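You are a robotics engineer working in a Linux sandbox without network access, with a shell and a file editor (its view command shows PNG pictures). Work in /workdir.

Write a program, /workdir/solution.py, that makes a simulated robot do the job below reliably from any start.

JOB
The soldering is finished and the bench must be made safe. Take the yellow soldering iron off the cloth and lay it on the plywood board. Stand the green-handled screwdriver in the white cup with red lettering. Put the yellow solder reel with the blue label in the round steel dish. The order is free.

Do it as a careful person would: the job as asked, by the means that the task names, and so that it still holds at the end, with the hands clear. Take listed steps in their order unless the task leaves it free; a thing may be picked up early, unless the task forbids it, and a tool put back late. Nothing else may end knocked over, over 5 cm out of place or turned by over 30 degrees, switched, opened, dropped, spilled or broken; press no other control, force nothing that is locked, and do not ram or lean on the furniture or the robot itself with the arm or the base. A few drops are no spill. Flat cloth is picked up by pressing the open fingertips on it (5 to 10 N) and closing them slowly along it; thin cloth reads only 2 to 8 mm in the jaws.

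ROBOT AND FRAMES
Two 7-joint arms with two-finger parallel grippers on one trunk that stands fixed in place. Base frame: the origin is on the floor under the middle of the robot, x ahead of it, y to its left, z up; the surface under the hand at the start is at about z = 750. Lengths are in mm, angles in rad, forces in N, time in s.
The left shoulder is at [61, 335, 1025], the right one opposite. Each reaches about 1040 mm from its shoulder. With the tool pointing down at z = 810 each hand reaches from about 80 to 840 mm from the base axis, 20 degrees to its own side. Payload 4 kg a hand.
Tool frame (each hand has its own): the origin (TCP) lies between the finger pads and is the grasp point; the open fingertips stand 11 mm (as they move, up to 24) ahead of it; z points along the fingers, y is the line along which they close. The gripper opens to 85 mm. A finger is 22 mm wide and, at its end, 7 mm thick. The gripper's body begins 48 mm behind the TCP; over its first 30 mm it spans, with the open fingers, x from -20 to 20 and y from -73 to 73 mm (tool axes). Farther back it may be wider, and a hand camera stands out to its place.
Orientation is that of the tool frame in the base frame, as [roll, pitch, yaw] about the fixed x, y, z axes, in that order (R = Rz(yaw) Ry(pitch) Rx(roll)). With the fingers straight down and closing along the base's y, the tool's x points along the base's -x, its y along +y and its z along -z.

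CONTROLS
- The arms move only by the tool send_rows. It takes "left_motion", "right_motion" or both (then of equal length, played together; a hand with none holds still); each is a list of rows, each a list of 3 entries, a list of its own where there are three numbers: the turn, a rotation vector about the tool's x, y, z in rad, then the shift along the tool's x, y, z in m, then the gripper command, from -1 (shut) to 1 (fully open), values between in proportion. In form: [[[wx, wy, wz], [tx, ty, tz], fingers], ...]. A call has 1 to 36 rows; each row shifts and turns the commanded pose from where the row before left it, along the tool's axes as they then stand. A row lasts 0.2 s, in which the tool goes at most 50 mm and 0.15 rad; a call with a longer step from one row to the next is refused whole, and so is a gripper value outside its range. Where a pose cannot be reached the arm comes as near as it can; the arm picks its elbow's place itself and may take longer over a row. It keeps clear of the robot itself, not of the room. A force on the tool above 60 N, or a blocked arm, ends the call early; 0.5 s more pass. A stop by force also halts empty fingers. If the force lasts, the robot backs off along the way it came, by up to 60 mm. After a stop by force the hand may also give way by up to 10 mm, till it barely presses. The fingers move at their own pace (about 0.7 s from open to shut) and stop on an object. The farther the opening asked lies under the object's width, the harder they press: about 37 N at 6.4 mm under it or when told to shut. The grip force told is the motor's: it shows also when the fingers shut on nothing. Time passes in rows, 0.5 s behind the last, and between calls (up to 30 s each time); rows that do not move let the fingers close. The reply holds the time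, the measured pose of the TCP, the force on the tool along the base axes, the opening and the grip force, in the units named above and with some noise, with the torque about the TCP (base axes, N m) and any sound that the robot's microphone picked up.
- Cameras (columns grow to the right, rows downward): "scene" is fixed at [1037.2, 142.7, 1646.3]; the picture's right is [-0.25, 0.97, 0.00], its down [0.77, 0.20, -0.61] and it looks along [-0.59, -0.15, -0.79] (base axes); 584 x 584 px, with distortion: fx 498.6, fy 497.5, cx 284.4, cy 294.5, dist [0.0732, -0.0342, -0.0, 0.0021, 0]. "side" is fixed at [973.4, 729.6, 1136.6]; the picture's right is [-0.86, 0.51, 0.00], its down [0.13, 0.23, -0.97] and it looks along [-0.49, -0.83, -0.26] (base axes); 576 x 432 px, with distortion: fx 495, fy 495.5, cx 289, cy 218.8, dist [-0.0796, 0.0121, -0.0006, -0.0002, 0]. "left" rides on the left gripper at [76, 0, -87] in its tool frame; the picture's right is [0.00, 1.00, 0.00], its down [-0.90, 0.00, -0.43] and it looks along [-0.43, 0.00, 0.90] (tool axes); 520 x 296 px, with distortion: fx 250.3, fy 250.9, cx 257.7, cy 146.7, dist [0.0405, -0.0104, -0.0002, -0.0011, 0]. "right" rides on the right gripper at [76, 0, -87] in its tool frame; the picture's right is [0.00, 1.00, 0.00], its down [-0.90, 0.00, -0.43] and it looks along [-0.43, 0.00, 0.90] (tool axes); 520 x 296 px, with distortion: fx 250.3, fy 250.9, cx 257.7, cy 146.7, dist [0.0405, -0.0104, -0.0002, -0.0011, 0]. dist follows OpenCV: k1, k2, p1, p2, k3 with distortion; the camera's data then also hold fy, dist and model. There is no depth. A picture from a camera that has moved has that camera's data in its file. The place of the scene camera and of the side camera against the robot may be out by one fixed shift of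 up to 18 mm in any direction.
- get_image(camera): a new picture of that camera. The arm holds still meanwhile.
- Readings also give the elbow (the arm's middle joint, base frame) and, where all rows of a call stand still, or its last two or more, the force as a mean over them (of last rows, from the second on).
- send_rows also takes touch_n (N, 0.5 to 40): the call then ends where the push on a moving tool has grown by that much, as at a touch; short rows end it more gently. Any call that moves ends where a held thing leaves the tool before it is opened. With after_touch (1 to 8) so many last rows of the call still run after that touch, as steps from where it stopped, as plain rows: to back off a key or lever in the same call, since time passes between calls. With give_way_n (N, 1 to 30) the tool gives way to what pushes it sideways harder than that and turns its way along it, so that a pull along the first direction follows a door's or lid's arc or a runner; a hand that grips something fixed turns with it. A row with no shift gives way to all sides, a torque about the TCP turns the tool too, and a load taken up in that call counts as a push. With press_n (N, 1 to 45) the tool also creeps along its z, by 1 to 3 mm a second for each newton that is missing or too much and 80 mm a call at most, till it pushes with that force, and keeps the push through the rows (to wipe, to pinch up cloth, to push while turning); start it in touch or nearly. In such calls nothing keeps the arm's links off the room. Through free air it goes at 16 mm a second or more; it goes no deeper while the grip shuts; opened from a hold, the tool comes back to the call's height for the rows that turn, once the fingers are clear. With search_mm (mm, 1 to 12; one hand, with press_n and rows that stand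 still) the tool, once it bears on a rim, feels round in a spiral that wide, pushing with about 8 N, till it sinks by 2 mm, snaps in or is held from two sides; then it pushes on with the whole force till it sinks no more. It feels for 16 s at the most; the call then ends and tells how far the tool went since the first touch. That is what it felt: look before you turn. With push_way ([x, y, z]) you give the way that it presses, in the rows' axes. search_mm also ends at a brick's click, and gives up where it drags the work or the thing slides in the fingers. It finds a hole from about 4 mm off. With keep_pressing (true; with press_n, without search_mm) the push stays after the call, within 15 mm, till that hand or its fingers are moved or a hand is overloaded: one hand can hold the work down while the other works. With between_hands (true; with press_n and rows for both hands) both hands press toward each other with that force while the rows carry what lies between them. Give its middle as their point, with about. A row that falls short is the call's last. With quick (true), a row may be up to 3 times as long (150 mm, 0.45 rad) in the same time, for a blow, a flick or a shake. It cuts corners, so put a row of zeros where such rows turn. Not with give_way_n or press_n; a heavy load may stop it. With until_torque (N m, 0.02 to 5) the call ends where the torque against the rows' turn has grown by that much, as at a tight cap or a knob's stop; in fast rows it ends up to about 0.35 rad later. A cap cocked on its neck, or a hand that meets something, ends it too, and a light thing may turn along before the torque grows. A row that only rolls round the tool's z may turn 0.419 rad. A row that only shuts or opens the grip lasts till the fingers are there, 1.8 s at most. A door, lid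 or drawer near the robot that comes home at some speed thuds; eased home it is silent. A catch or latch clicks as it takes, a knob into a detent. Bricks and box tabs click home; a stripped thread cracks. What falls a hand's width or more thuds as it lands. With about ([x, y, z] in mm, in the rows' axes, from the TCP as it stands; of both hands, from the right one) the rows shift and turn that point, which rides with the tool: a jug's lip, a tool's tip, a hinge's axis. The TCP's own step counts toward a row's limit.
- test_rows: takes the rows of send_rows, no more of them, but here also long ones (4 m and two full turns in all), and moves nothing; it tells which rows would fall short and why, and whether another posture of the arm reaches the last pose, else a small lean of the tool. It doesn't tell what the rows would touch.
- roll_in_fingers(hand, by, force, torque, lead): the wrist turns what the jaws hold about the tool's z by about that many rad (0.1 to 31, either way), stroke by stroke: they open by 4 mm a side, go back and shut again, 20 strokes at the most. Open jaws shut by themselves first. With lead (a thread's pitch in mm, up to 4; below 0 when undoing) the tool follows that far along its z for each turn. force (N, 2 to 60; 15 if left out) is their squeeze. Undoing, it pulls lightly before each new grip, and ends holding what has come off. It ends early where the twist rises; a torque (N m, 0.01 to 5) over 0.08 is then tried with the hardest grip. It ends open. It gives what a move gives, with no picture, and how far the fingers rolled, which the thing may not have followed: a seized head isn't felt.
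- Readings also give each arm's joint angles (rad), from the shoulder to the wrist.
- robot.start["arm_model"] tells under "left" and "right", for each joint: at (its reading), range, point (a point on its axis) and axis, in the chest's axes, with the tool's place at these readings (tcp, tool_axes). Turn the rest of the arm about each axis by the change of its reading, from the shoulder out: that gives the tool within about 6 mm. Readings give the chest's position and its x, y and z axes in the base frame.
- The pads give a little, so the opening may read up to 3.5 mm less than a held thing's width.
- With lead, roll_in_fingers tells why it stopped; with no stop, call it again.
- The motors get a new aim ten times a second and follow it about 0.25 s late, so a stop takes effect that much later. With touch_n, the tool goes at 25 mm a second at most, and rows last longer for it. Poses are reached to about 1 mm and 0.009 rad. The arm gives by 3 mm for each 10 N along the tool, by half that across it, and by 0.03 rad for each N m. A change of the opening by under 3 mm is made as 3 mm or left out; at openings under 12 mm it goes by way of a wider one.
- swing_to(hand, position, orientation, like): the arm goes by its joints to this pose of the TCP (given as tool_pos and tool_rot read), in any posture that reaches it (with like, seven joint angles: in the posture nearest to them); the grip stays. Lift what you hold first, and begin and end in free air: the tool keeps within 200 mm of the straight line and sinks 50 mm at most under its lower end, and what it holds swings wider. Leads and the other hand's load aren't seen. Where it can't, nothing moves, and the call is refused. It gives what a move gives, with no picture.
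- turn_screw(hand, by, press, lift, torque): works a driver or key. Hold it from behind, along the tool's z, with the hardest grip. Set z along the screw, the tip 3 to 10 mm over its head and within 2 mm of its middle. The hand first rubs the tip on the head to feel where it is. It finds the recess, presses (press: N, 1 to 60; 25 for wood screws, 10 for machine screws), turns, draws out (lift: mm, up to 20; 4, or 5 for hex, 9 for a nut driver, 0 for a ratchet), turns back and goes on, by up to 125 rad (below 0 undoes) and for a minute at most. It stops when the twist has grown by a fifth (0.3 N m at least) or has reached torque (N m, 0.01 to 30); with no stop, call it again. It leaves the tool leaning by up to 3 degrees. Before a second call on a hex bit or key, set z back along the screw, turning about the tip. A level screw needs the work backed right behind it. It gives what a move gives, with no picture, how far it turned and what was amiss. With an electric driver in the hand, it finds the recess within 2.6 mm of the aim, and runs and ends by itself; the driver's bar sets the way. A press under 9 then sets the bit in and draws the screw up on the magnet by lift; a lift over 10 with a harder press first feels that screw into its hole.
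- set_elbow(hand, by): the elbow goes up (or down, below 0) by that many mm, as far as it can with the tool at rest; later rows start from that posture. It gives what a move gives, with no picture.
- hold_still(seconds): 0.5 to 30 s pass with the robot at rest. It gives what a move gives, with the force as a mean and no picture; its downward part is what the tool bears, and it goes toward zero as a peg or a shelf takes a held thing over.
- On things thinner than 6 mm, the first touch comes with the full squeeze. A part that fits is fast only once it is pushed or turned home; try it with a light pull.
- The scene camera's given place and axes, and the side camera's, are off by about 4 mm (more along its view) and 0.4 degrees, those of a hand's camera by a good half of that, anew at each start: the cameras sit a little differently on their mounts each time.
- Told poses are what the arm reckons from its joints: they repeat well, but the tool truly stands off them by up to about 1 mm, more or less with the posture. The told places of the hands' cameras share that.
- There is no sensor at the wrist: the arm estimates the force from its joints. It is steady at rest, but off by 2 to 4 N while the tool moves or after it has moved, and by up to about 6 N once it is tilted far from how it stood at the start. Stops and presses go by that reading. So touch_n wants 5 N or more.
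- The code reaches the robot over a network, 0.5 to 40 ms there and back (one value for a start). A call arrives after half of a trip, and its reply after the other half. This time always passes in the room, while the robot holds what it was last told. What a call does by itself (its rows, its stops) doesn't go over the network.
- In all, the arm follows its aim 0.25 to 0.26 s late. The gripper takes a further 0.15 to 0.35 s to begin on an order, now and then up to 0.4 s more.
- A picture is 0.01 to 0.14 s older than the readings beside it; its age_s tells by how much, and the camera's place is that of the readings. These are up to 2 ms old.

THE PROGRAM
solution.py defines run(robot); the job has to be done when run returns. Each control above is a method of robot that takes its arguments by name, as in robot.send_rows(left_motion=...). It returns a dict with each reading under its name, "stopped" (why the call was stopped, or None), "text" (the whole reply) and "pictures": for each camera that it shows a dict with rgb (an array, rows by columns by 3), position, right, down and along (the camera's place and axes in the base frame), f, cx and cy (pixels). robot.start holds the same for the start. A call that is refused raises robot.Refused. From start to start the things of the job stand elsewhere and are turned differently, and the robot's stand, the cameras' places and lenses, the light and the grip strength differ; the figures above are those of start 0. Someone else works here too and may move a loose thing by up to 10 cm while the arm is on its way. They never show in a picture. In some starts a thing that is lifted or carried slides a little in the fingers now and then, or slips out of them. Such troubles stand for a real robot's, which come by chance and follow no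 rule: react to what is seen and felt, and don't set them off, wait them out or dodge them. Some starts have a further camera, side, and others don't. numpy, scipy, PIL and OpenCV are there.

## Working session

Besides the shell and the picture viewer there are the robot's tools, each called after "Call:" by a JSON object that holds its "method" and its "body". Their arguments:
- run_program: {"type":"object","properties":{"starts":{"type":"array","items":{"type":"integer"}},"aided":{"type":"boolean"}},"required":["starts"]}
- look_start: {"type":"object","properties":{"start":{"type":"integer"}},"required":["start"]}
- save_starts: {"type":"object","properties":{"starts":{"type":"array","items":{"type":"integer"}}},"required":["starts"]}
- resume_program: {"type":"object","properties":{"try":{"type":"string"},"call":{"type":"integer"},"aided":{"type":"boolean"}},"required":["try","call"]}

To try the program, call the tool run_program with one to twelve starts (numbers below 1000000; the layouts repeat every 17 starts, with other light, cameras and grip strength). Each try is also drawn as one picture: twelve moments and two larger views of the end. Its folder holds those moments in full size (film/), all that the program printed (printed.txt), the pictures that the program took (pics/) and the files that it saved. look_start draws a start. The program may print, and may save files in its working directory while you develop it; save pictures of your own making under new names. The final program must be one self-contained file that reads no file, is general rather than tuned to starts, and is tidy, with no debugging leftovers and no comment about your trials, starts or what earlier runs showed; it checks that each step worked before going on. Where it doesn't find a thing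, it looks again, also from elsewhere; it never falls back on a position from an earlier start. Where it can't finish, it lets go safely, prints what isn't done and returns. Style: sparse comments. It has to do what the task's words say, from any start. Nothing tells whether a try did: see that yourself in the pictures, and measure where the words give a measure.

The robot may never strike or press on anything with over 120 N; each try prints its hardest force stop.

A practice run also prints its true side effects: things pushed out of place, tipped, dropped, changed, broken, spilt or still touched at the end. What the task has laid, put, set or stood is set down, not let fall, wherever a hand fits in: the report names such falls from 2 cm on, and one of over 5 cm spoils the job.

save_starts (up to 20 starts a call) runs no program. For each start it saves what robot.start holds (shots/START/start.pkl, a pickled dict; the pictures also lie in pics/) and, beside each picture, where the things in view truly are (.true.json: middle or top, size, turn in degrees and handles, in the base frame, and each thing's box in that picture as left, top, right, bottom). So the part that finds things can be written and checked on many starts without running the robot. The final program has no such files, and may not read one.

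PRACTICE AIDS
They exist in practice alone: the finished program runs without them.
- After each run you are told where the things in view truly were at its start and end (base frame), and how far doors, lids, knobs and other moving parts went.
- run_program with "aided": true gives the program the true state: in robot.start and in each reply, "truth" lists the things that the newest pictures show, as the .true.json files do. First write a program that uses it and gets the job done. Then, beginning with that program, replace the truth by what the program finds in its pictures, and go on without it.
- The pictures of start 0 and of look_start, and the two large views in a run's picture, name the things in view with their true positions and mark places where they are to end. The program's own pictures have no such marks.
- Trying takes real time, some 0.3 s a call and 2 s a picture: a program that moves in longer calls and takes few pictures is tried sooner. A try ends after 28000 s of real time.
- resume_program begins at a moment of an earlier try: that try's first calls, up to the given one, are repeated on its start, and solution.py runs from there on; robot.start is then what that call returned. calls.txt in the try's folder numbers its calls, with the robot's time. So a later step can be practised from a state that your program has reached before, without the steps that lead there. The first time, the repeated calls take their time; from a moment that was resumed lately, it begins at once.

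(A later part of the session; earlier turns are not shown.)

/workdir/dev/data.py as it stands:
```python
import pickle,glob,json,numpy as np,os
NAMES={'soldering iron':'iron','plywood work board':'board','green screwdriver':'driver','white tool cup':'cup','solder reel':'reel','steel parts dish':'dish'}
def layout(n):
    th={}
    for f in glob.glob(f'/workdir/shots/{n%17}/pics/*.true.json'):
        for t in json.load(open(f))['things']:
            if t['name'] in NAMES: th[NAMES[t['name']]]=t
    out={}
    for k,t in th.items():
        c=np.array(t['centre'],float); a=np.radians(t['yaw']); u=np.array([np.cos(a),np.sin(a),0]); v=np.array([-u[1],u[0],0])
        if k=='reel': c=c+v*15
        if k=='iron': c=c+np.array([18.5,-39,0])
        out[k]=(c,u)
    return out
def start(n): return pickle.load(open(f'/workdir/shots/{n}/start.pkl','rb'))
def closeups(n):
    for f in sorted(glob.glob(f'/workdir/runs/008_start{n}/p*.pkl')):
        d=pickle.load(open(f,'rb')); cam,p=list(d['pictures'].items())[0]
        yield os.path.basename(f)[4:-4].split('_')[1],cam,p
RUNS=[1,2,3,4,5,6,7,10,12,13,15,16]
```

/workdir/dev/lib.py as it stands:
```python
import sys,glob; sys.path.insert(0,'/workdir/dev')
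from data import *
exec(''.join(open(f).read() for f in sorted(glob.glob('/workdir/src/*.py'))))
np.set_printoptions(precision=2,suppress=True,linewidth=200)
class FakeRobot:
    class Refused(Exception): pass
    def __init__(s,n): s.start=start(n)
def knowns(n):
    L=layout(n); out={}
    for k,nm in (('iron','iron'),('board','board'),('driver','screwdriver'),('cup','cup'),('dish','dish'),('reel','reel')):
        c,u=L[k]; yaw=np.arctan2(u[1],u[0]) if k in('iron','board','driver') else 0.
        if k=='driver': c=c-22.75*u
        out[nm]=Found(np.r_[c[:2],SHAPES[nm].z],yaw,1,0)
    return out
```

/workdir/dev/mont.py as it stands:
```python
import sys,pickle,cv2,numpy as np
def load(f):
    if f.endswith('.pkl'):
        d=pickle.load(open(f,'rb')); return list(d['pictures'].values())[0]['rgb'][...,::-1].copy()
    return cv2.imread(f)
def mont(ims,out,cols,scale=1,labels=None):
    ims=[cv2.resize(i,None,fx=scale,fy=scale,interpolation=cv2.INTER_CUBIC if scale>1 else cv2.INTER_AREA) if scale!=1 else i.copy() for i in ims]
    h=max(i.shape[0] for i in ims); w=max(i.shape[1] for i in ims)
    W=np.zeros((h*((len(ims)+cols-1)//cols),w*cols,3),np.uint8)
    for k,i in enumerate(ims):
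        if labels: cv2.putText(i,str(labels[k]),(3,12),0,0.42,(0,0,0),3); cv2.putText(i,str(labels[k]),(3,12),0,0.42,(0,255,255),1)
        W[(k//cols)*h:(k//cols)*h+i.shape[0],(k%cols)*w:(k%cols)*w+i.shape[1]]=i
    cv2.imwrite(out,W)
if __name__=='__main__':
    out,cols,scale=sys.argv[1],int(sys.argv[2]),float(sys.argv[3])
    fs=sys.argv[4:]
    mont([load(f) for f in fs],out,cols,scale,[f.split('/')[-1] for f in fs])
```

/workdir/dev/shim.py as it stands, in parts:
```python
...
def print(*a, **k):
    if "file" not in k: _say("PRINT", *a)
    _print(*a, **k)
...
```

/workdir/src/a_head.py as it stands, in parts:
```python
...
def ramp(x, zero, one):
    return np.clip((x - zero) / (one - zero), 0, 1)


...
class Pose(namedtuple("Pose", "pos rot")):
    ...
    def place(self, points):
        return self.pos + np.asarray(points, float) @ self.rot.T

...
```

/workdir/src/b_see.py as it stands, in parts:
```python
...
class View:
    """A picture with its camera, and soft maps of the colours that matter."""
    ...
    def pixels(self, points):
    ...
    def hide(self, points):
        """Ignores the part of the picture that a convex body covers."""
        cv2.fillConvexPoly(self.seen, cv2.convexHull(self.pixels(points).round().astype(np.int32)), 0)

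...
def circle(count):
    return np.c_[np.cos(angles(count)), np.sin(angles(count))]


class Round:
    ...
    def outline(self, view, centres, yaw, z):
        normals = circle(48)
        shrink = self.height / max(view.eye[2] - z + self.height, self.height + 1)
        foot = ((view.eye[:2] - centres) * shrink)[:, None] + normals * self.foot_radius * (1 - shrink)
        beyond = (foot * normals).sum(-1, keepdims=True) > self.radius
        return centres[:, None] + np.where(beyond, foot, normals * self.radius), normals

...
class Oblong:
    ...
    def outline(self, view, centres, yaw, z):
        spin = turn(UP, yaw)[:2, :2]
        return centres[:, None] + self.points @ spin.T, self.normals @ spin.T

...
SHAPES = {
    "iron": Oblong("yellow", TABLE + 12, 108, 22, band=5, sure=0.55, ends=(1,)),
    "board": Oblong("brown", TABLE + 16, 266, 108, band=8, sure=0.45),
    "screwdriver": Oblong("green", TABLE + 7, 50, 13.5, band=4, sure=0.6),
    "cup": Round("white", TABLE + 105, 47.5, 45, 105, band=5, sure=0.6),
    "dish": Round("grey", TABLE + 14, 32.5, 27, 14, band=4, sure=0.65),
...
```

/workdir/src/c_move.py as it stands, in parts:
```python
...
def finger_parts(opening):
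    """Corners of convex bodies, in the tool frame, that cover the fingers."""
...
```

View /workdir/runs/009_start1/film.png

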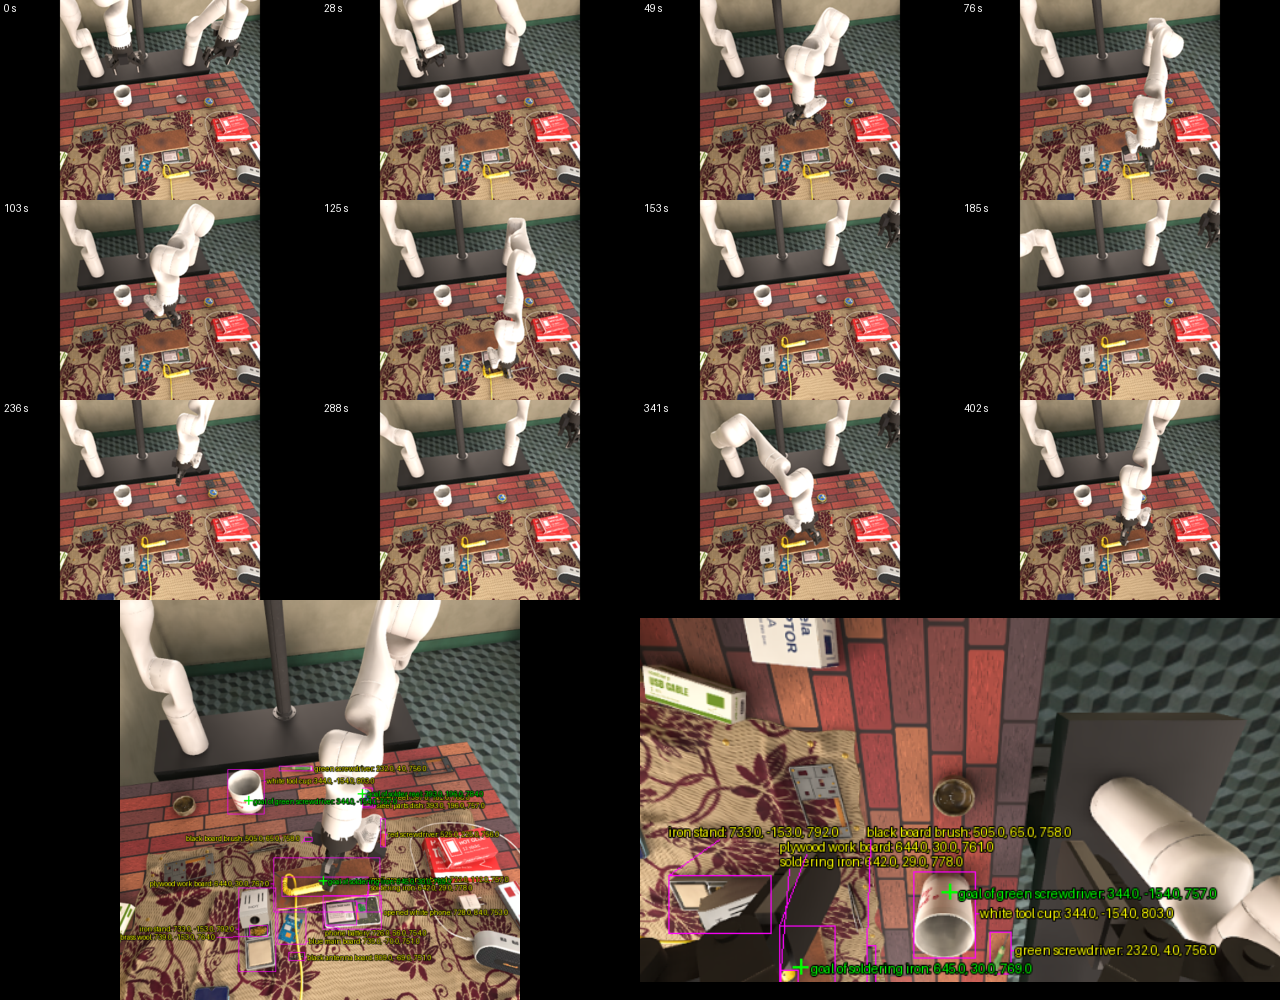

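```bash
cd /workdir; python3 - <<'E'
import pickle,glob,json
seen={}
for f in glob.glob('shots/1/pics/*.true.json')+glob.glob('shots/18/pics/*.true.json')+glob.glob('shots/35/pics/*.true.json'):
    for t in json.load(open(f))['things']: seen[t['name']]=t
V=pickle.load(open('runs/009_start1/views.pkl','rb'))
for v in V:
    for t in v['truth']:
        if 'switch' in t['name'] : print(v['n'],t)
        seen.setdefault(t['name'],t)
for k,t in seen.items(): print(k,t['centre'],t.get('size'),t.get('foot_top_z'))
E
cut -c1-170 runs/009_start1/log.txt | sed -n '151,400p' | sed -e 's/ iron\[.*screwdriver[^ ]* [^ ]* [^ ]* cup[^ ]* [^ ]* [^ ]*//' | grep -v "pic " | cut -c1-150 | head -130
```

```text
100 {'name': 'red main switch', 'centre': [783.0, -537.0, 818.0], 'handles': [[793.0, -537.0, 821.0], [774.0, -537.0, 825.0]], 'moves': 'turns', 'axis': [0.0, 1.0, 0.0], 'pivot': [782.0, -537.0, 816.0], 'now': 12.0, 'shut_open': [-12.0, 12.0]}
100 {'name': 'right socket switch', 'centre': [878.0, -542.0, 818.0], 'handles': [[887.0, -542.0, 825.0], [867.0, -542.0, 821.0]], 'moves': 'turns', 'axis': [0.0, 1.0, 0.0], 'pivot': [878.0, -542.0, 816.0], 'now': -12.0, 'shut_open': [-12.0, 12.0]}
104 {'name': 'red main switch', 'centre': [783.0, -537.0, 818.0], 'handles': [[793.0, -537.0, 821.0], [774.0, -537.0, 825.0]], 'moves': 'turns', 'axis': [0.0, 1.0, 0.0], 'pivot': [782.0, -537.0, 816.0], 'now': 12.0, 'shut_open': [-12.0, 12.0]}
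106 {'name': 'red main switch', 'centre': [783.0, -537.0, 818.0], 'handles': [[793.0, -537.0, 821.0], [774.0, -537.0, 825.0]], 'moves': 'turns', 'axis': [0.0, 1.0, 0.0], 'pivot': [782.0, -537.0, 816.0], 'now': 12.0, 'shut_open': [-12.0, 12.0]}
109 {'name': 'red main switch', 'centre': [783.0, -537.0, 818.0], 'handles': [[793.0, -537.0, 821.0], [774.0, -537.0, 825.0]], 'moves': 'turns', 'axis': [0.0, 1.0, 0.0], 'pivot': [782.0, -537.0, 816.0], 'now': 12.0, 'shut_open': [-12.0, 12.0]}
109 {'name': 'right socket switch', 'centre': [878.0, -542.0, 818.0], 'handles': [[887.0, -542.0, 825.0], [867.0, -542.0, 821.0]], 'moves': 'turns', 'axis': [0.0, 1.0, 0.0], 'pivot': [878.0, -542.0, 816.0], 'now': -12.0, 'shut_open': [-12.0, 12.0]}
111 {'name': 'red main switch', 'centre': [782.0, -537.0, 818.0], 'handles': [[791.0, -537.0, 825.0], [771.0, -537.0, 821.0]], 'moves': 'turns', 'axis': [0.0, 1.0, 0.0], 'pivot': [782.0, -537.0, 816.0], 'now': -12.0, 'shut_open': [-12.0, 12.0]}
111 {'name': 'right socket switch', 'centre': [878.0, -542.0, 818.0], 'handles': [[887.0, -542.0, 825.0], [867.0, -542.0, 821.0]], 'moves': 'turns', 'axis': [0.0, 1.0, 0.0], 'pivot': [878.0, -542.0, 816.0], 'now': -12.0, 'shut_open': [-12.0, 12.0]}
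177 {'name': 'red main switch', 'centre': [782.0, -537.0, 818.0], 'handles': [[791.0, -537.0, 825.0], [771.0, -537.0, 821.0]], 'moves': 'turns', 'axis': [0.0, 1.0, 0.0], 'pivot': [782.0, -537.0, 816.0], 'now': -12.0, 'shut_open': [-12.0, 12.0]}
210 {'name': 'red main switch', 'centre': [782.0, -537.0, 818.0], 'handles': [[791.0, -537.0, 825.0], [771.0, -537.0, 821.0]], 'moves': 'turns', 'axis': [0.0, 1.0, 0.0], 'pivot': [782.0, -537.0, 816.0], 'now': -12.0, 'shut_open': [-12.0, 12.0]}
235 {'name': 'red main switch', 'centre': [782.0, -537.0, 818.0], 'handles': [[791.0, -537.0, 825.0], [771.0, -537.0, 821.0]], 'moves': 'turns', 'axis': [0.0, 1.0, 0.0], 'pivot': [782.0, -537.0, 816.0], 'now': -12.0, 'shut_open': [-12.0, 12.0]}
235 {'name': 'right socket switch', 'centre': [878.0, -542.0, 818.0], 'handles': [[887.0, -542.0, 825.0], [867.0, -542.0, 821.0]], 'moves': 'turns', 'axis': [0.0, 1.0, 0.0], 'pivot': [878.0, -542.0, 816.0], 'now': -12.0, 'shut_open': [-12.0, 12.0]}
soldering iron [804.0, 115.0, 762.0] [228.0, 62.0, 24.0] [748.0, 777.0]
plywood work board [644.0, 30.0, 761.0] [266.0, 108.0, 9.0] [750.0, 772.0]
green screwdriver [232.0, 4.0, 756.0] [112.0, 16.0, 16.0] [745.0, 767.0]
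white tool cup [344.0, -154.0, 803.0] [96.0, 94.0, 105.0] [750.0, 855.0]
solder reel [447.0, 337.0, 763.0] [52.0, 82.0, 26.0] [750.0, 776.0]
steel parts dish [392.0, 195.0, 757.0] [66.0, 64.0, 14.0] [750.0, 764.0]
red glue box [625.0, 410.0, 810.0] [130.0, 75.0, 36.0] [792.0, 828.0]
red screwdriver [525.0, 225.0, 756.0] [112.0, 16.0, 16.0] [745.0, 767.0]
steel tweezers [514.0, -110.0, 754.0] [120.0, 6.0, 9.0] [750.0, 759.0]
tweezers leg [520.0, -120.0, 754.0] None None
red tool kit box [640.0, 402.0, 771.0] [170.0, 120.0, 42.0] [750.0, 792.0]
dark phone mid-frame [300.0, 450.0, 753.0] [132.0, 66.0, 6.0] [750.0, 755.0]
black board brush [505.0, 65.0, 758.0] [140.0, 12.0, 16.0] [750.0, 766.0]
white usb cable [674.0, 440.0, 754.0] None None
iron stand [733.0, -153.0, 792.0] [68.0, 178.0, 85.0] [750.0, 835.0]
white charger [754.0, 388.0, 762.0] [37.0, 24.0, 60.0] [750.0, 774.0]
flux tin [330.0, -350.0, 760.0] [63.0, 63.0, 21.0] [750.0, 771.0]
white adaptor box [515.0, -600.0, 780.0] [130.0, 75.0, 60.0] [750.0, 810.0]
pale phone mid-frame [540.0, -330.0, 753.0] [132.0, 66.0, 6.0] [750.0, 755.0]
phone battery [726.0, 56.0, 754.0] [72.0, 52.0, 4.0] [752.0, 756.0]
small green sensor board [722.0, 112.0, 757.0] [16.0, 22.0, 1.0] [756.0, 757.0]
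opened white phone [728.0, 84.0, 753.0] [142.0, 72.0, 7.0] [750.0, 757.0]
blue main board [735.0, -70.0, 751.0] [44.0, 84.0, 3.0] [750.0, 753.0]
brass wool [739.0, -153.0, 764.0] [46.0, 26.0, 20.0] [754.0, 774.0]
black antenna board [809.0, -69.0, 751.0] [38.0, 13.0, 1.0] [750.0, 751.0]
worn usb socket [945.0, -39.0, 753.0] [8.0, 6.0, 3.0] [751.0, 754.0]
tip sponge [789.0, -153.0, 760.0] None None
charging board [952.0, -50.0, 751.0] [36.0, 22.0, 1.0] [750.0, 751.0]
small cable plug [841.0, 333.0, 790.0] [10.0, 6.0, 24.0] [784.0, 795.0]
speaker power key [859.0, 390.0, 828.0] None None
near board screw [758.0, 140.0, 756.0] None None
far board screw [706.0, 144.0, 756.0] None None
small white cable box [665.0, -495.0, 765.0] [100.0, 40.0, 30.0] [750.0, 780.0]
blue smartphone [919.0, -273.0, 754.0] [76.0, 9.0, 158.0] [750.0, 759.0]
yellow iron cord [944.0, -281.0, 764.0] None None
red main switch [783.0, -537.0, 818.0] None None
right socket switch [878.0, -542.0, 818.0] None None
blue cable box [782.0, 498.0, 762.0] [120.0, 50.0, 24.0] [750.0, 774.0]
speaker minus key [869.0, 412.0, 828.0] None None
speaker plus key [877.0, 431.0, 828.0] None None
portable speaker [883.0, 404.0, 793.0] [87.0, 67.0, 140.0] [750.0, 837.0]
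counter drawer [600.0, 454.0, 651.0] None None
 141.9    see fixed iron [814.1  83.1]@-88 s0.49 g-5.3 [829.7  24.6]@-161 s0.39 g-0.3 [ 806.8 -460.1]@3 s0.38 g0.0 (0.3s)
 141.9    see 4 iron [240.2  46.7]@-101 s0.18 g-1.7 [441.1 381. ]@-39 s0.16 g-2.8 (0.1s)
 141.9    see 5 iron [ 723.9 -481.5]@-18 s0.32 g-1.1 [245.5  23.6]@80 s0.25 g-0.4 [ 661.2 -459.7]@162 s0.19 g-0.0 (0.2s)
 144.8 #84 send_rows left 7  [775.2 120.6 923.1] F [-0.4 -1.3 -1. ] w 85.3 q 0.18 1.03 -0.35 0.64 0.32 1.26 1.17 
 144.8    see 85 iron (0.0s)
 147.6 #86 send_rows left 11  [770.7  51.7 918.5] F [ 0.4  0.3 -0.1] w 85.3 q 0.33 1.09 -0.18 0.50 0.17 1.31 0.10 
 147.6    see 87 iron [691.9 -58.8]@-178 s0.31 g-2.3 (0.1s)
 148.7 #88 send_rows left 2  [770.3  51.1 964.3] F [ 0.9  0.4 -0.9] w 85.3 q 0.35 1.10 -0.17 0.32 0.17 1.47 0.12 
 152.9 #89 swing_to left 0  [ 329.7  480.5 1109.9] F [ 1.3  0.8 -1.3] w 85.3 q -0.47 -0.01 0.04 1.67 0.00 1.48 -1.06 
 152.9    see fixed iron [650.1 -32.5]@-85 s0.50 g-5.9 [ 806.8 -460.2]@3 s0.38 g0.0 [615.9 -70.5]@-2 s0.31 g-1.6 (0.5s)
 152.9    see 91 iron [240.4  46.5]@-103 s0.21 g-1.6 [441.2 382.5]@-49 s0.18 g-1.2 (0.2s)
 152.9    see 92 iron [ 723.8 -481.8]@-18 s0.32 g-1.5 [248.8  33.6]@77 s0.24 g-0.5 [ 661.2 -459.7]@162 s0.18 g-0.0 (0.2s)
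 158.2 #93 send_rows left 18  [623.6 -34.9 929.5] F [ 0.5 -0.1 -0.3] w 85.3 q 0.46 1.05 -0.46 0.57 0.39 1.57 -0.70 
 158.2    see 94 iron [656.3 -33.7]@-85 s0.51 g-5.0 (0.2s)
 159.4 #95 send_rows left 2  [623.2 -34.7 966.1] F [ 1.1 -0.7 -0.1] w 85.3 q 0.48 1.05 -0.45 0.44 0.39 1.69 -0.67 
 163.3 #96 swing_to left 0  [ 329.4  479.7 1110.6] F [ 0.8  0.5 -0.5] w 85.3 q -0.49 -0.01 0.02 1.67 0.00 1.49 -1.06 
 167.4 #97 send_rows right 14  [ 765.4 -430.4  923.5] F [-0.8  0.6 -0.6] w 85.3 q -0.09 0.90 0.13 0.88 -0.11 1.12 -1.37 
 167.4    see 98 iron [ 791.5 -520. ]@-179 s1.00 g0.0 (0.3s)
 169.8 #99 send_rows right 4  [ 751.6 -484.9  922.3] F [0.9 1.8 0.4] w 85.3 q -0.17 0.89 0.13 0.91 -0.11 1.11 -1.29 
 169.8    see 100 iron [ 751.2 -566.7]@-91 s0.77 g1.6 (0.7s)
 175.6 #101 send_rows right 22  [220.6  59.7 928. ] F [ 0.3  0.9 -0.9] w 85.3 q 0.99 0.41 -0.26 1.76 0.13 0.99 -1.83 
 175.6    see 102 iron (0.0s)
 180.3 #103 send_rows right 20  [ 700.9 -471.2  926.8] F [-0.5 -0.7 -1.2] w 85.3 q -0.25 0.96 -0.08 0.71 0.06 1.47 -0.33 
 180.3    see 104 iron [ 744.6 -571.8]@-90 s1.00 g0.3 (0.1s)
 182.3 #105 send_rows right 5  [ 724.7 -559.3  930.1] F [1.7 1.  0.8] w 85.3 q -0.33 1.25 -0.05 0.05 0.05 1.84 -0.19 
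 182.3    see 106 iron [ 739.3 -538.9]@90 s0.71 g-0.1 (0.4s)
 185.5 #107 send_rows right 11  [ 735.2 -519.9  889.8] F [-0.8  1.2 -1.7] w 85.3 q -0.28 1.11 0.02 0.50 -0.02 1.50 -1.28 
 187.0 #108 send_rows right 1  [ 735.2 -519.9  889.7] F [-0.8  1.1 -1.7] w 42.3 q -0.28 1.11 0.02 0.50 -0.02 1.50 -1.28 
 187.0    see 109 iron [ 752.2 -541.9]@88 s0.73 g1.3 (0.3s)
 188.9 #110 send_rows right 5  [ 756.2 -522.5  837.7] F [ 3.   2.8 11.5] w 45.2 q -0.27 1.19 0.02 0.48 -0.04 1.41 -1.31 
 188.9    see 111 iron [ 747.8 -529.5]@89 s0.72 g1.0 (0.3s)
 188.9 PRINT lay_iron: the iron has moved
 188.9 == back_off
 191.7 #112 send_rows right 1  [ 757.2 -523.1  839.2] F [0.6 1.5 4.4] w 46.7 q -0.27 1.19 0.03 0.48 -0.04 1.41 -1.31 
 193.8 #113 send_rows right 8  [ 746.2 -522.9  923.3] F [ 0.8  1.2 -1.4] w 45.2 q -0.28 1.19 0.04 0.21 -0.04 1.71 -1.32 
 193.8 == -> back_off None
 193.8 == -> lay_iron None
 193.8 == iron_is_on_board
 195.2 #114 send_rows right 2  [ 744.1 -522.4  944.8] F [ 2.2  2.4 -1. ] w 45.2 q -0.28 1.24 0.09 0.03 -0.10 1.83 -1.32 
 200.1 #115 swing_to right 0  [ 329.5 -480.2 1109.5] F [ 1.1  0.2 -1.8] w 45.2 q -0.43 -0.01 0.08 1.67 -0.00 1.49 -1.05 
 203.9 #116 send_rows left 16  [ 638.3   31.8 1021.9] F [ 0.7 -1.2 -0.9] w 85.3 q 0.42 0.97 -0.31 0.41 0.26 1.78 -1.06 
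 203.9    see 117 board [645.4  31.8]@91 s0.60 g-0.6 (0.3s)
 203.9    see 118 iron [659.1 -31.6]@-85 s0.52 g-5.1 (0.1s)
 203.9 == -> iron_is_on_board False
 203.9 == put_reel
 203.9    see fixed dish [394.1 196.2]@0 s0.93 g-0.9 [787.6 506. ]@0 s0.63 g1.2 [ 665.2 -495.5]@-0 s0.61 g0.5 (1.0s)
 203.9    see 91 dish [392.1 197.7]@-0 s0.96 g-1.0 [300.4 415.1]@0 s0.46 g0.7 [748.3 498.5]@0 s0.43 g0.3 (0.4s)
 203.9    see 92 dish [ 544.2 -374.7]@-0 s0.55 g0.2 [ 556.6 -568.3]@0 s0.54 g0.4 [ 532.6 -261.5]@-0 s0.44 g-0.3 (0.4s)
 209.1 #119 send_rows left 10  [373.1 184.  931.6] F [ 1.2 -0.1 -0.4] w 85.3 q 0.09 0.26 -0.42 1.99 0.14 0.92 -1.10 
 209.1    see 120 dish [393.6 196.8]@0 s1.00 g0.1 (0.0s)
 209.1    see fixed reel [ 870.6 -243.8]@0 s0.33 g-1.5 [444.8 354.6]@0 s0.33 g-2.6 [759.1 -73.1]@0 s0.24 g0.8 (0.3s)
 209.1    see 91 reel [444.4 354.4]@0 s0.64 g-1.9 (0.2s)
 209.1    see 92 reel (0.1s)
 210.7 #121 send_rows left 2  [372.9 183.8 965.4] F [-0.7  0.2 -1.3] w 85.3 q 0.07 0.21 -0.43 1.92 0.10 1.03 -1.07 
 213.0 #122 swing_to left 0  [ 329.2  480.  1110.3] F [ 0.7 -1.5 -1.3] w 85.3 q -0.45 -0.01 0.07 1.67 -0.00 1.49 -1.05 
 214.3 #123 send_rows right 1  [ 329.8 -479.9 1109.8] F [ 1.6 -2.3 -0.8] w 85.3 q -0.43 -0.01 0.08 1.67 -0.00 1.49 -1.05 
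 218.4 #124 send_rows right 17  [ 810.5 -238.3  934. ] F [-0.3 -0.4  0.3] w 85.3 q 0.07 1.05 -0.20 0.53 0.19 1.31 -0.70 
 218.4    see 125 reel [ 917.8 -260. ]@0 s0.19 g-1.0 (0.0s)
 219.5 #126 send_rows right 2  [ 810.5 -238.6  964. ] F [0.8 0.5 0.1] w 85.3 q 0.09 1.06 -0.20 0.41 0.19 1.42 -0.69 
 223.4 #127 swing_to right 0  [ 330.  -479.9 1110.2] F [ 1.3  1.2 -1.5] w 85.3 q -0.44 -0.01 0.07 1.67 0.00 1.49 -1.06 
 225.8 #128 send_rows left 9  [445.4 331.1 942.3] F [ 0.9 -0.1 -0.4] w 85.3 q -0.17 0.31 -0.22 1.85 0.08 0.98 -1.66 
 225.8    see 129 reel [444.3 353.8]@0 s0.74 g-0.7 (0.1s)
 227.4 #130 send_rows left 4  [444.5 353.9 896.3] F [ 0.4 -0.1  0.1] w 85.3 q -0.21 0.38 -0.19 1.93 0.10 0.84 -1.61 
 228.5 #131 send_rows left 1  [444.5 353.8 896.3] F [0.5 0.  0. ] w 76.3 q -0.21 0.38 -0.19 1.93 0.10 0.84 -1.61 
 228.5    see 132 reel [444.4 353.9]@0 s0.75 g-0.6 (0.0s)
 230.2 #133 send_rows left 5  [444.4 354.3 830.8] F [ 0.  -1.  -0.8] w 76.3 q -0.18 0.51 -0.15 2.01 0.13 0.63 -1.63 
 230.2    see 134 reel [389.6 396.9]@0 s0.76 g-0.1 (0.0s)
 230.2 PRINT put_reel: the reel has moved
 230.2 == back_off
 231.1 #135 send_rows left 1  [444.3 354.5 831.2] F [ 0. -1. -1.] w 76.3 q -0.18 0.50 -0.15 2.01 0.13 0.63 -1.63 
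 233.2 #136 send_rows left 8  [444.6 354.4 930.9] F [-0.3  0.2 -1.9] w 76.3 q -0.23 0.33 -0.21 1.88 0.09 0.95 -1.59 
 233.2 == -> back_off None
 233.2 == -> put_reel None
 233.2 == reel_is_in_dish
 234.4 #137 send_rows left 1  [444.7 354.4 930.8] F [-0.5  0.  -1.9] w 85.3 q -0.23 0.33 -0.21 1.88 0.09 0.95 -1.59 
 236.3 #138 send_rows left 7  [381.8 175.7 947.4] F [ 0.8  0.2 -0.6] w 85.3 q 0.11 0.26 -0.41 1.92 0.12 0.98 -1.62 
 236.3    see 139 reel (0.0s)
 236.3 == -> reel_is_in_dish False
 236.3 == put_reel
 237.7 #140 send_rows left 3  [381.1 176.8 931.6] F [0.  0.1 0.7] w 85.3 q 0.12 0.28 -0.40 1.96 0.14 0.92 -1.64 
 237.7    see 141 dish [393.  197.3]@0 s1.00 g0.1 (0.1s)
 239.8 #142 send_rows left 7  [378.1 376.6 943.7] F [ 1.8 -2.1 -0.9] w 85.3 q -0.40 0.18 -0.29 2.03 0.06 0.94 -0.97 
 239.8    see 143 reel [385.6 400.7]@0 s0.75 g-0.6 (0.1s)
 241.4 #144 send_rows left 4  [386.2 399.6 895.9] F [-0.2 -0.5  0. ] w 85.3 q -0.41 0.29 -0.25 2.08 0.10 0.78 -0.94 
 242.5 #145 send_rows left 1  [386.3 399.8 895.8] F [-0.2 -0.5  0. ] w 76.3 q -0.41 0.29 -0.25 2.08 0.10 0.78 -0.94 
 242.5    see 146 reel [385.9 400.4]@0 s0.76 g-0.5 (0.1s)
 244.2 #147 send_rows left 5  [386.  400.1 830.6] F [ 1.1 -0.9  0.1] w 76.3 q -0.37 0.43 -0.20 2.17 0.16 0.56 -0.99 
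 244.2    see 148 reel [385.9 399.9]@0 s0.77 g-0.3 (0.1s)
 245.3 #149 send_rows left 2  [385.5 400.6 818.2] F [-0.2 -1.3 -0.5] w 76.3 q -0.36 0.46 -0.19 2.19 0.17 0.50 -1.00 
 249.0 #150 send_rows left 16 {'touch_n': 6} [386.5 400.1 785.7] F [-0.6 -1.   2.1] w 76.3 q -0.31 0.54 -0.13 2.22 0.20 0.38 -1.03 
 249.0    see 151 reel [385.6 400. ]@0 s0.80 g-0.2 (0.1s)
 251.0 #152 send_rows left 1  [387.  400.3 787.6] F [-0.7 -0.2  5.7] w 51.3 q -0.32 0.54 -0.14 2.22 0.20 0.39 -1.03 
 252.5 #153 send_rows left 5  [386.5 399.8 821.3] F [ 1.3  0.1 -2.1] w 51.3 q -0.34 0.45 -0.17 2.19 0.16 0.51 -1.00 
 256.3 #154 send_rows left 16  [357.2 137.5 834.4] F [ 2.4  2.5 -1.4] w 51.3 q 0.42 0.45 -0.19 2.11 0.14 0.59 -1.76 
 256.3    see 155 dish [392.7 196.6]@0 s0.98 g-0.2 (0.1s)
 257.4 #156 send_rows left 2  [369.3 155.3 819.8] F [ 0.6 -1.3 -1.3] w 51.3 q 0.38 0.49 -0.17 2.12 0.16 0.55 -1.72 
 257.4    see 157 dish [393.1 197.1]@0 s0.99 g-0.1 (0.0s)
 257.4    see 157 reel [367.1 153.6]@0 s0.77 g0.6 (0.0s)
 259.3 #158 send_rows left 6  [394.5 198.  811.3] F [-0.4 -1.4 -2. ] w 51.3 q 0.25 0.51 -0.17 2.11 0.17 0.53 -1.59 
 261.9 #159 send_rows left 15 {'touch_n': 6} [394.9 198.3 791.3] F [-1.3  0.6  3.1] w 51.3 q 0.27 0.56 -0.14 2.13 0.18 0.46 -1.59 stopped in row 11 (l
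 263.1 #160 send_rows left 1  [394.9 198.3 791.3] F [-0.9  0.4  2.4] w 64.1 q 0.27 0.56 -0.14 2.13 0.18 0.46 -1.59 
 265.2 #161 send_rows left 8  [394.5 198.4 891.5] F [-0.1 -0.8 -0.5] w 64.1 q 0.22 0.34 -0.19 2.02 0.09 0.79 -1.52 
 265.2 == -> put_reel None
 265.2 == reel_is_in_dish
 266.4 #162 send_rows left 1  [394.8 198.2 891.7] F [-0.3 -0.3 -0.3] w 84.7 q 0.22 0.34 -0.19 2.02 0.09 0.79 -1.52 
 267.8 #163 send_rows left 4  [380.4 176.1 945.7] F [ 1.3 -0.9 -1.1] w 84.7 q 0.27 0.24 -0.21 1.94 0.07 0.96 -1.56 
 267.8    see 164 reel [394.7 197. ]@0 s0.75 g-0.3 (0.0s)
 267.8    see 164 dish [394.3 198.1]@0 s0.14 g0.5 (0.0s)
 267.8 == -> reel_is_in_dish False
 267.8 == put_reel
 269.1 #165 send_rows left 3  [380.5 175.9 931.9] F [-0.3  0.4  0.8] w 84.7 q 0.27 0.27 -0.21 1.96 0.07 0.93 -1.56 
 269.1    see 166 dish [394.3 198.2]@0 s0.12 g0.4 (0.0s)
 270.1 #167 send_rows left 2  [381.1 175.9 964.2] F [ 0.   0.6 -1.5] w 84.7 q 0.26 0.22 -0.21 1.90 0.05 1.03 -1.54 
 272.8 #168 swing_to left 0  [ 329.9  479.8 1110.5] F [ 1.9 -0.1  0.1] w 84.7 q -0.41 -0.01 0.10 1.67 0.00 1.49 -1.06 
 272.8    see fixed dish [787.5 506.1]@0 s0.63 g1.1 [ 664.9 -495.6]@-0 s0.61 g0.5 [ 552.  -358.5]@0 s0.55 g0.3 (1.1s)
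 272.8    see 170 dish [750.  499.4]@-0 s0.45 g0.4 [300.5 416.8]@0 s0.41 g0.4 [751.4 379.4]@0 s0.32 g-1.1 (0.4s)
 272.8    see 171 dish [ 544.1 -372.1]@0 s0.56 g0.1 [ 557.4 -567.3]@0 s0.54 g-0.1 [ 531.  -260.8]@-0 s0.35 g0.1 (0.4s)
 278.5 #172 send_rows left 14  [747.8 471.9 924.6] F [ 0.   0.6 -0.4] w 84.7 q -0.17 0.86 0.08 0.95 -0.06 1.08 -1.34 
 278.5    see 173 dish [752.  497.3]@0 s0.39 g-1.1 (0.1s)
 279.6 #174 send_rows left 2  [747.8 472.4 966. ] F [ 0.9 -0.7 -0.4] w 84.7 q -0.18 0.84 0.05 0.86 -0.03 1.19 -1.35 
 282.5 #175 swing_to left 0  [ 329.4  480.2 1110.5] F [2.3 0.7 1. ] w 84.7 q -0.48 -0.02 0.04 1.67 -0.00 1.48 -1.06 
 285.6 #176 send_rows right 12  [ 664.9 -473.8  932.2] F [ 2.1 -0.2 -0.3] w 85.3 q -0.22 0.84 0.04 0.93 -0.03 1.37 -1.33 
 285.6    see 177 dish [ 535.4 -568.4]@0 s0.58 g-0.1 (0.1s)
 288.3 #178 send_rows right 6  [ 536.2 -545.   931.2] F [-0.2  2.3 -0.6] w 85.3 q -0.41 0.60 0.02 1.40 -0.01 1.14 -1.14 
 288.3    see 179 dish [ 533.  -552.7]@0 s0.40 g0.6 (0.1s)
 291.4 #180 send_rows right 8  [ 551.1 -334.4  932.2] F [-1.  -0.9 -0.9] w 85.3 q -0.02 0.53 -0.02 1.52 0.01 1.09 -1.57 
 291.4    see 181 dish [ 548.  -368.1]@0 s0.54 g-0.2 (0.0s)
 292.6 #182 send_rows right 3  [ 547.7 -344.   932.2] F [ 1.7 -0.4  1.1] w 85.3 q -0.04 0.52 -0.02 1.53 0.01 1.08 -1.55 
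 292.6    see 183 dish [ 547.9 -372.2]@0 s0.51 g-0.2 (0.0s)
 293.7 #184 send_rows right 2  [ 547.5 -345.1  964.8] F [ 0.7  0.8 -2.2] w 85.3 q -0.04 0.49 -0.01 1.48 0.01 1.18 -1.54 
```

```bash
cd /workdir; cat > dev/vw.py <<'E'
import sys; sys.path.insert(0,'/workdir/dev')
from lib import *
from mont import mont
def views(run): 
    return pickle.load(open(f'/workdir/runs/{run}/views.pkl','rb'))
def mkview(v):
    w=View(v['pic'])
    for part in finger_parts(v['width']): w.hide(Pose(v['pos'],v['rot']).place(part))
    return w
def draw(v,colour=None,fits=True):
    w=mkview(v); im=v['pic']['rgb'][...,::-1].copy()
    if colour: im=cv2.cvtColor((w.maps[colour]*255).astype(np.uint8),cv2.COLOR_GRAY2BGR)
    cs,_=cv2.findContours(1-w.seen,cv2.RETR_LIST,cv2.CHAIN_APPROX_NONE); cv2.drawContours(im,cs,-1,(255,0,255),1)
    if fits:
      for name,near,within,z,out in v['asks']:
        for pos,yaw,sc,gr in out[:1]:
            pts,_=SHAPES[name].outline(w,pos[None,:2],yaw,pos[2])
            for p in w.pixels(np.c_[pts[0],np.full(len(pts[0]),pos[2])]): cv2.circle(im,tuple(int(round(a)) for a in p),1,(255,255,0),-1)
    return im
if __name__=='__main__':
    run=sys.argv[1]; ns=[int(a) for a in sys.argv[2:]]
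    V=[v for v in views(run) if not ns or v['n'] in ns]
    mont([draw(v) for v in V],'viz/v.png',3,1,[v['n'] for v in V])
E
python3 dev/vw.py 009_start1 11 14 22 27 43 81 94 100 109 134 151 157 164 80 139
```

```text
(no output)
```

View /workdir/viz/v.png

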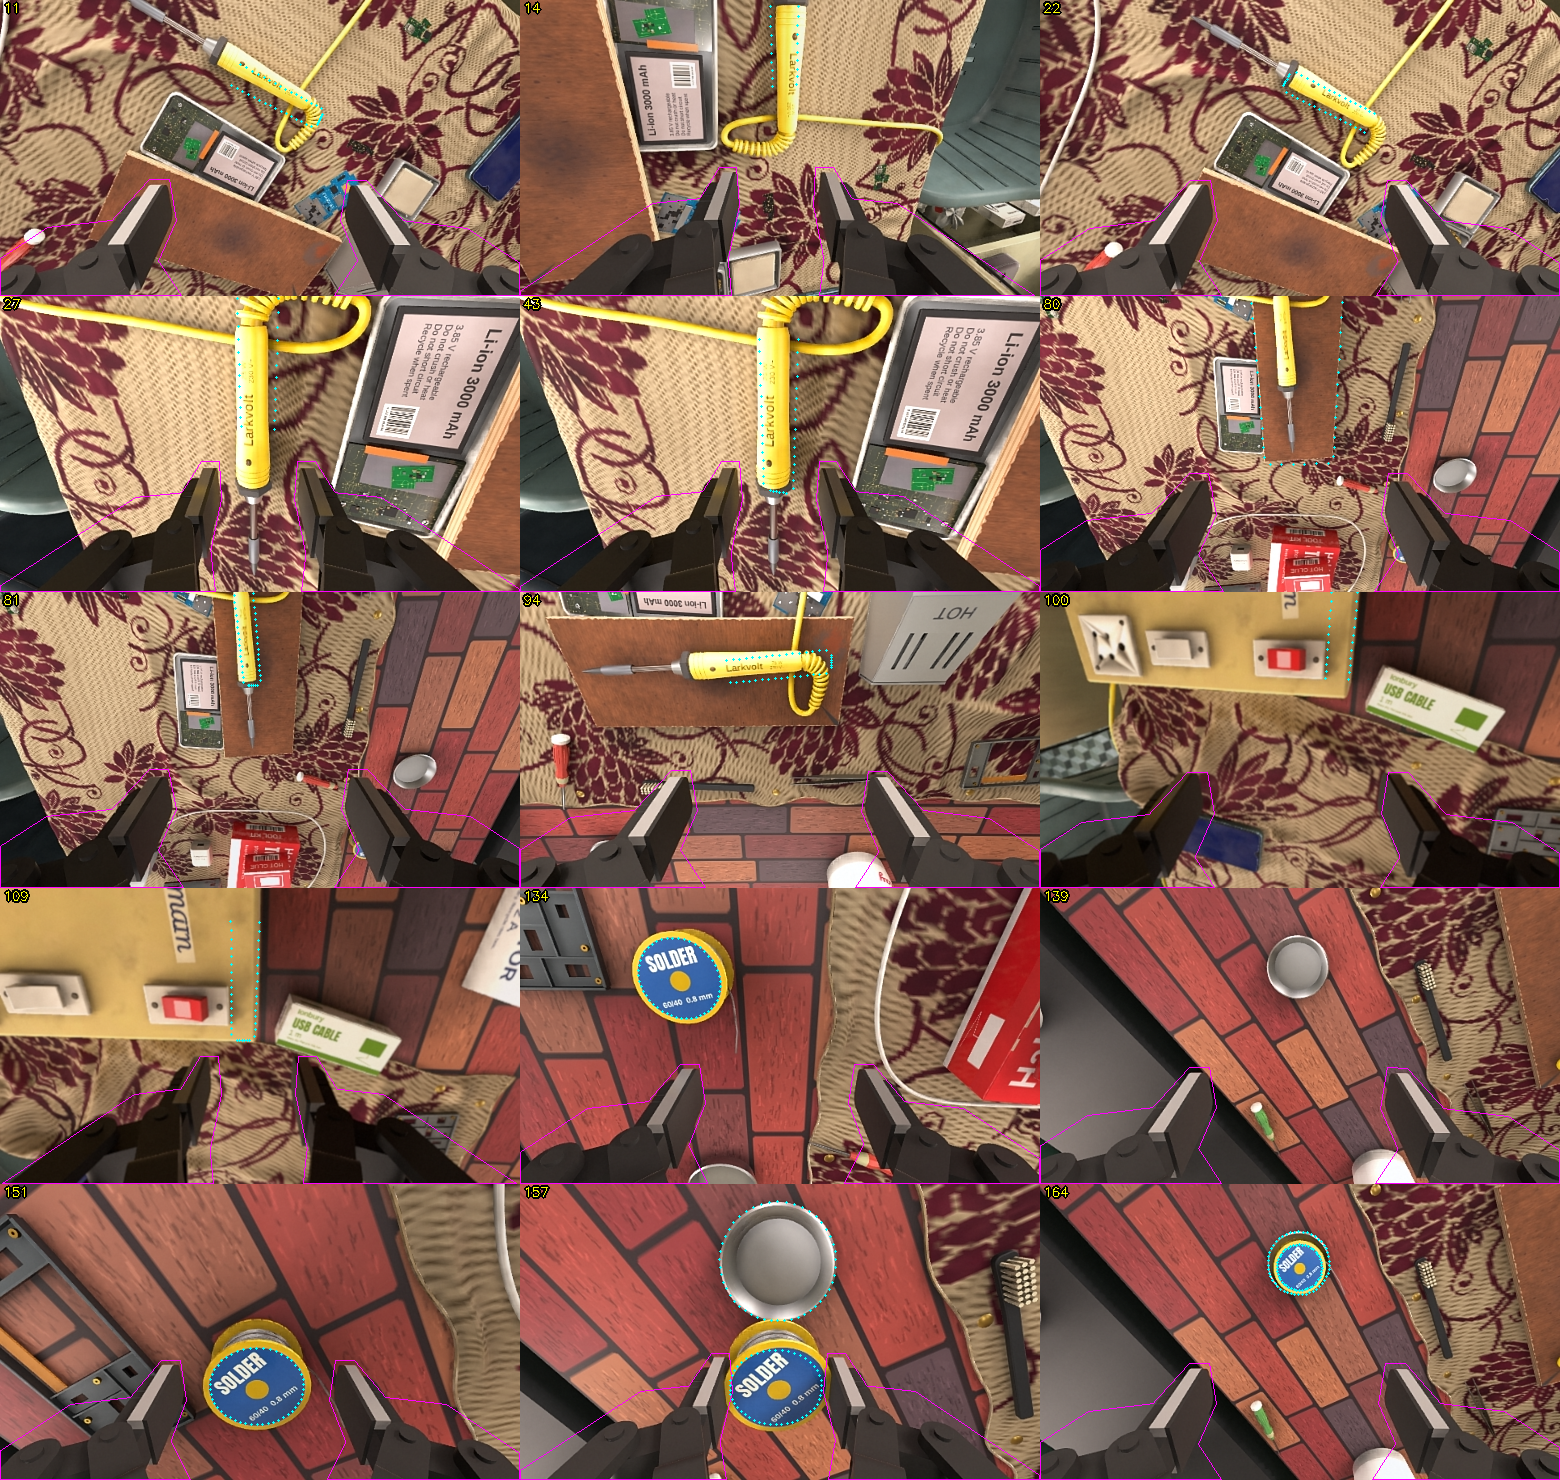

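```bash
cd /workdir; python3 - <<'E'
import sys; sys.path.insert(0,'dev')
from vw import *
ims=[];lab=[]
def plan(pic,c,u,z=762):
    w=View(pic); v=np.array([-u[1],u[0],0])
    a,b=np.meshgrid(np.arange(-90,170,0.5),np.arange(-30,30,0.5))
    P=c+a[...,None]*u+b[...,None]*v; P[...,2]=z
    return cv2.remap(pic['rgb'],w.pixels(P).astype(np.float32),None,cv2.INTER_LINEAR)
S=[]
for n in RUNS:
    C={t:(cam,p) for t,cam,p in closeups(n)}; c,u=layout(n)['iron']
    S.append((n,plan(C['iron'][1],c,u)))
c,u=layout(1)['iron']
for v in views('009_start1'):
    if v['n'] in(11,22): S.append((v['n'],plan(v['pic'],c,u)))
for n,im in S:
    rgb=cv2.GaussianBlur(im.astype(np.float32),(0,0),1.2)+4
    r,b=np.log(rgb[...,0]/rgb[...,1]),np.log(rgb[...,2]/rgb[...,1])
    m=ramp(-b-1.5*r,0,0.8)
    ims+= [im[...,::-1].copy(), cv2.applyColorMap((m*255).astype(np.uint8),cv2.COLORMAP_TURBO)]; lab+=[n,'']
mont(ims,'viz/v.png',4,0.75,lab)
E
```

```text
(no output)
```

View /workdir/viz/v.png

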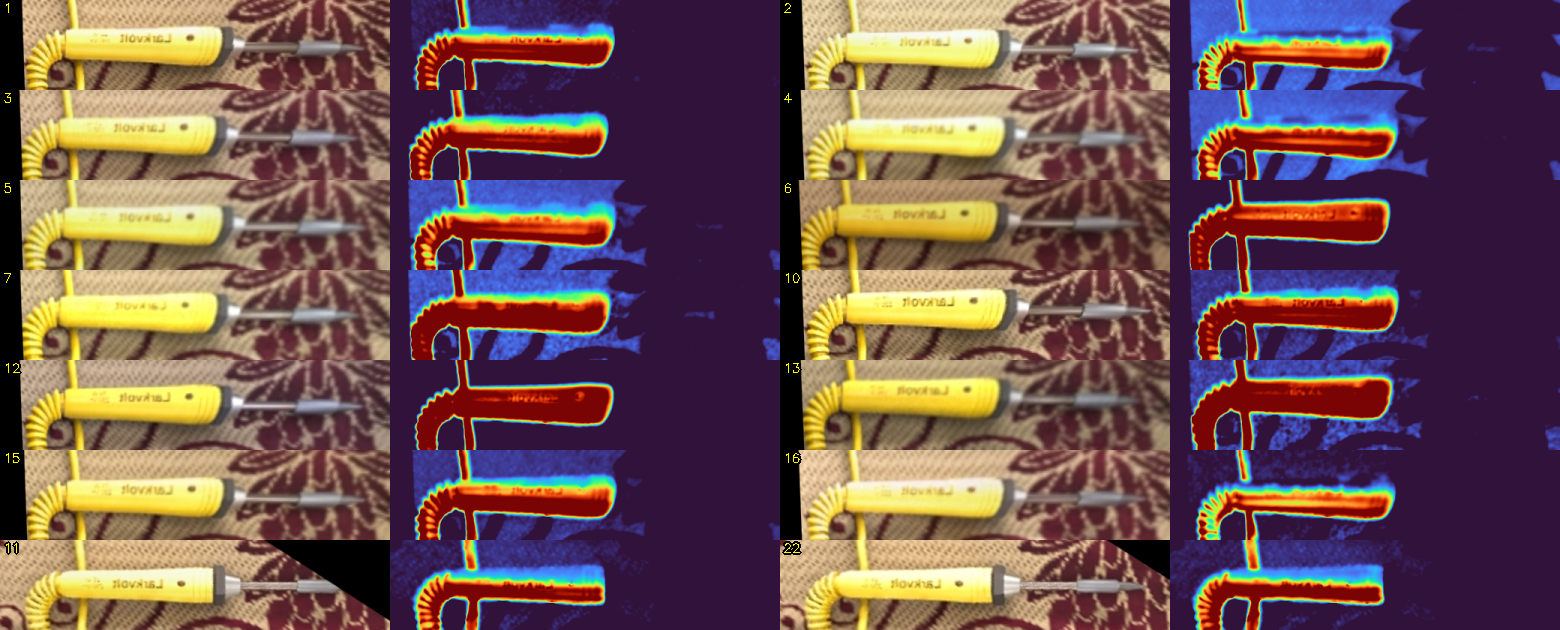

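```bash
cd /workdir; python3 - <<'E'
import sys; sys.path.insert(0,'dev')
from vw import *
ims=[];lab=[]
def plan(pic,c,u,z=762):
    w=View(pic); v=np.array([-u[1],u[0],0])
    a,b=np.meshgrid(np.arange(-90,170,0.5),np.arange(-30,30,0.5))
    P=c+a[...,None]*u+b[...,None]*v; P[...,2]=z
    return cv2.remap(pic['rgb'],w.pixels(P).astype(np.float32),None,cv2.INTER_LINEAR)
S=[]
for n in RUNS:
    C={t:(cam,p) for t,cam,p in closeups(n)}; c,u=layout(n)['iron']
    S.append((n,plan(C['iron'][1],c,u)))
c,u=layout(1)['iron']
for v in views('009_start1'):
    if v['n'] in(11,43): S.append((v['n'],plan(v['pic'],c,u)))
for n,im in S:
    print(n,*[im[y,170:250].mean(0).astype(int) for y in (20,32,38,44,50,60,72,100)],'barrel',im[60:66,410:440].mean((0,1)).astype(int),'collar',im[55:70,298:304].mean((0,1)).astype(int))
    rgb=cv2.GaussianBlur(im.astype(np.float32),(0,0),1.2)+4
    r,b=np.log(rgb[...,0]/rgb[...,1]),np.log(rgb[...,2]/rgb[...,1])
    m=ramp(-b-1.5*r+ 0.3*ramp(rgb[...,1],232,254),0.15,0.45)
    pl=ramp(np.hypot(r - 0.03, b + 0.02), 0.21, 0.12)
    ims+= [cv2.applyColorMap((m*255).astype(np.uint8),cv2.COLORMAP_TURBO),cv2.applyColorMap((pl*255).astype(np.uint8),cv2.COLORMAP_TURBO)]; lab+=[n,'']
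mont(ims,'viz/v.png',4,0.75,lab)
E
```

```text
1 [210 176 133] [207 172 126] [246 234 201] [250 248 207] [232 216 118] [246 231  94] [247 215  70] [105  81  57] barrel [159 154 157] collar [93 84 75]
2 [232 210 164] [214 190 142] [222 201 155] [248 248 238] [245 245 213] [225 221 127] [246 250 138] [119  98  70] barrel [180 183 187] collar [118 116 112]
3 [208 177 141] [205 178 137] [245 240 190] [244 241 174] [223 209 116] [245 239 108] [246 219  74] [112  87  66] barrel [165 164 178] collar [135 130 133]
4 [213 189 145] [208 185 139] [238 232 204] [248 250 223] [235 227 144] [245 245 110] [248 247 120] [109  89  61] barrel [155 158 164] collar [119 112  80]
5 [202 179 138] [204 185 143] [237 237 201] [236 236 176] [222 215 120] [237 241 119] [238 230  94] [111  91  66] barrel [165 171 178] collar [96 91 82]
6 [163 130  95] [219 203 104] [226 216 102] [196 173  70] [209 183  76] [226 187  52] [190 145  18] [102  77  56] barrel [100  91  89] collar [87 75 67]
7 [208 183 138] [234 222 156] [254 254 174] [246 240 119] [238 228  95] [253 252  86] [250 229  53] [125 102  75] barrel [156 160 165] collar [118 115 111]
10 [200 167 122] [255 254 206] [238 228 127] [234 217  95] [254 251 110] [254 250 111] [235 193  52] [115  90  64] barrel [112  95  96] collar [94 85 63]
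12 [183 159 134] [183 159 121] [254 251 124] [251 247 106] [227 208  84] [254 233  75] [247 209  54] [105  85  69] barrel [153 157 179] collar [83 81 88]
13 [177 153 115] [254 253 124] [229 213  79] [229 204  73] [252 219  61] [244 204  43] [145 119  37] [104  85  64] barrel [81 70 69] collar [88 80 72]
15 [211 180 135] [199 167 123] [228 207 149] [254 250 192] [236 219 119] [250 239 115] [253 231  78] [120  96  70] barrel [170 168 169] collar [99 90 70]
16 [223 191 150] [215 181 137] [230 205 170] [249 240 228] [242 229 181] [242 229 118] [247 240 134] [111  85  60] barrel [146 143 149] collar [107  98  83]
11 [214 178 130] [194 158 112] [212 192 148] [247 249 217] [248 248 202] [219 201  98] [249 226  85] [120  92  65] barrel [158 154 156] collar [171 161 155]
43 [217 179 130] [222 183 133] [199 168 121] [254 254 236] [253 252 191] [224 202  76] [254 220  64] [110  83  58] barrel [186 182 184] collar [137 125  81]
```

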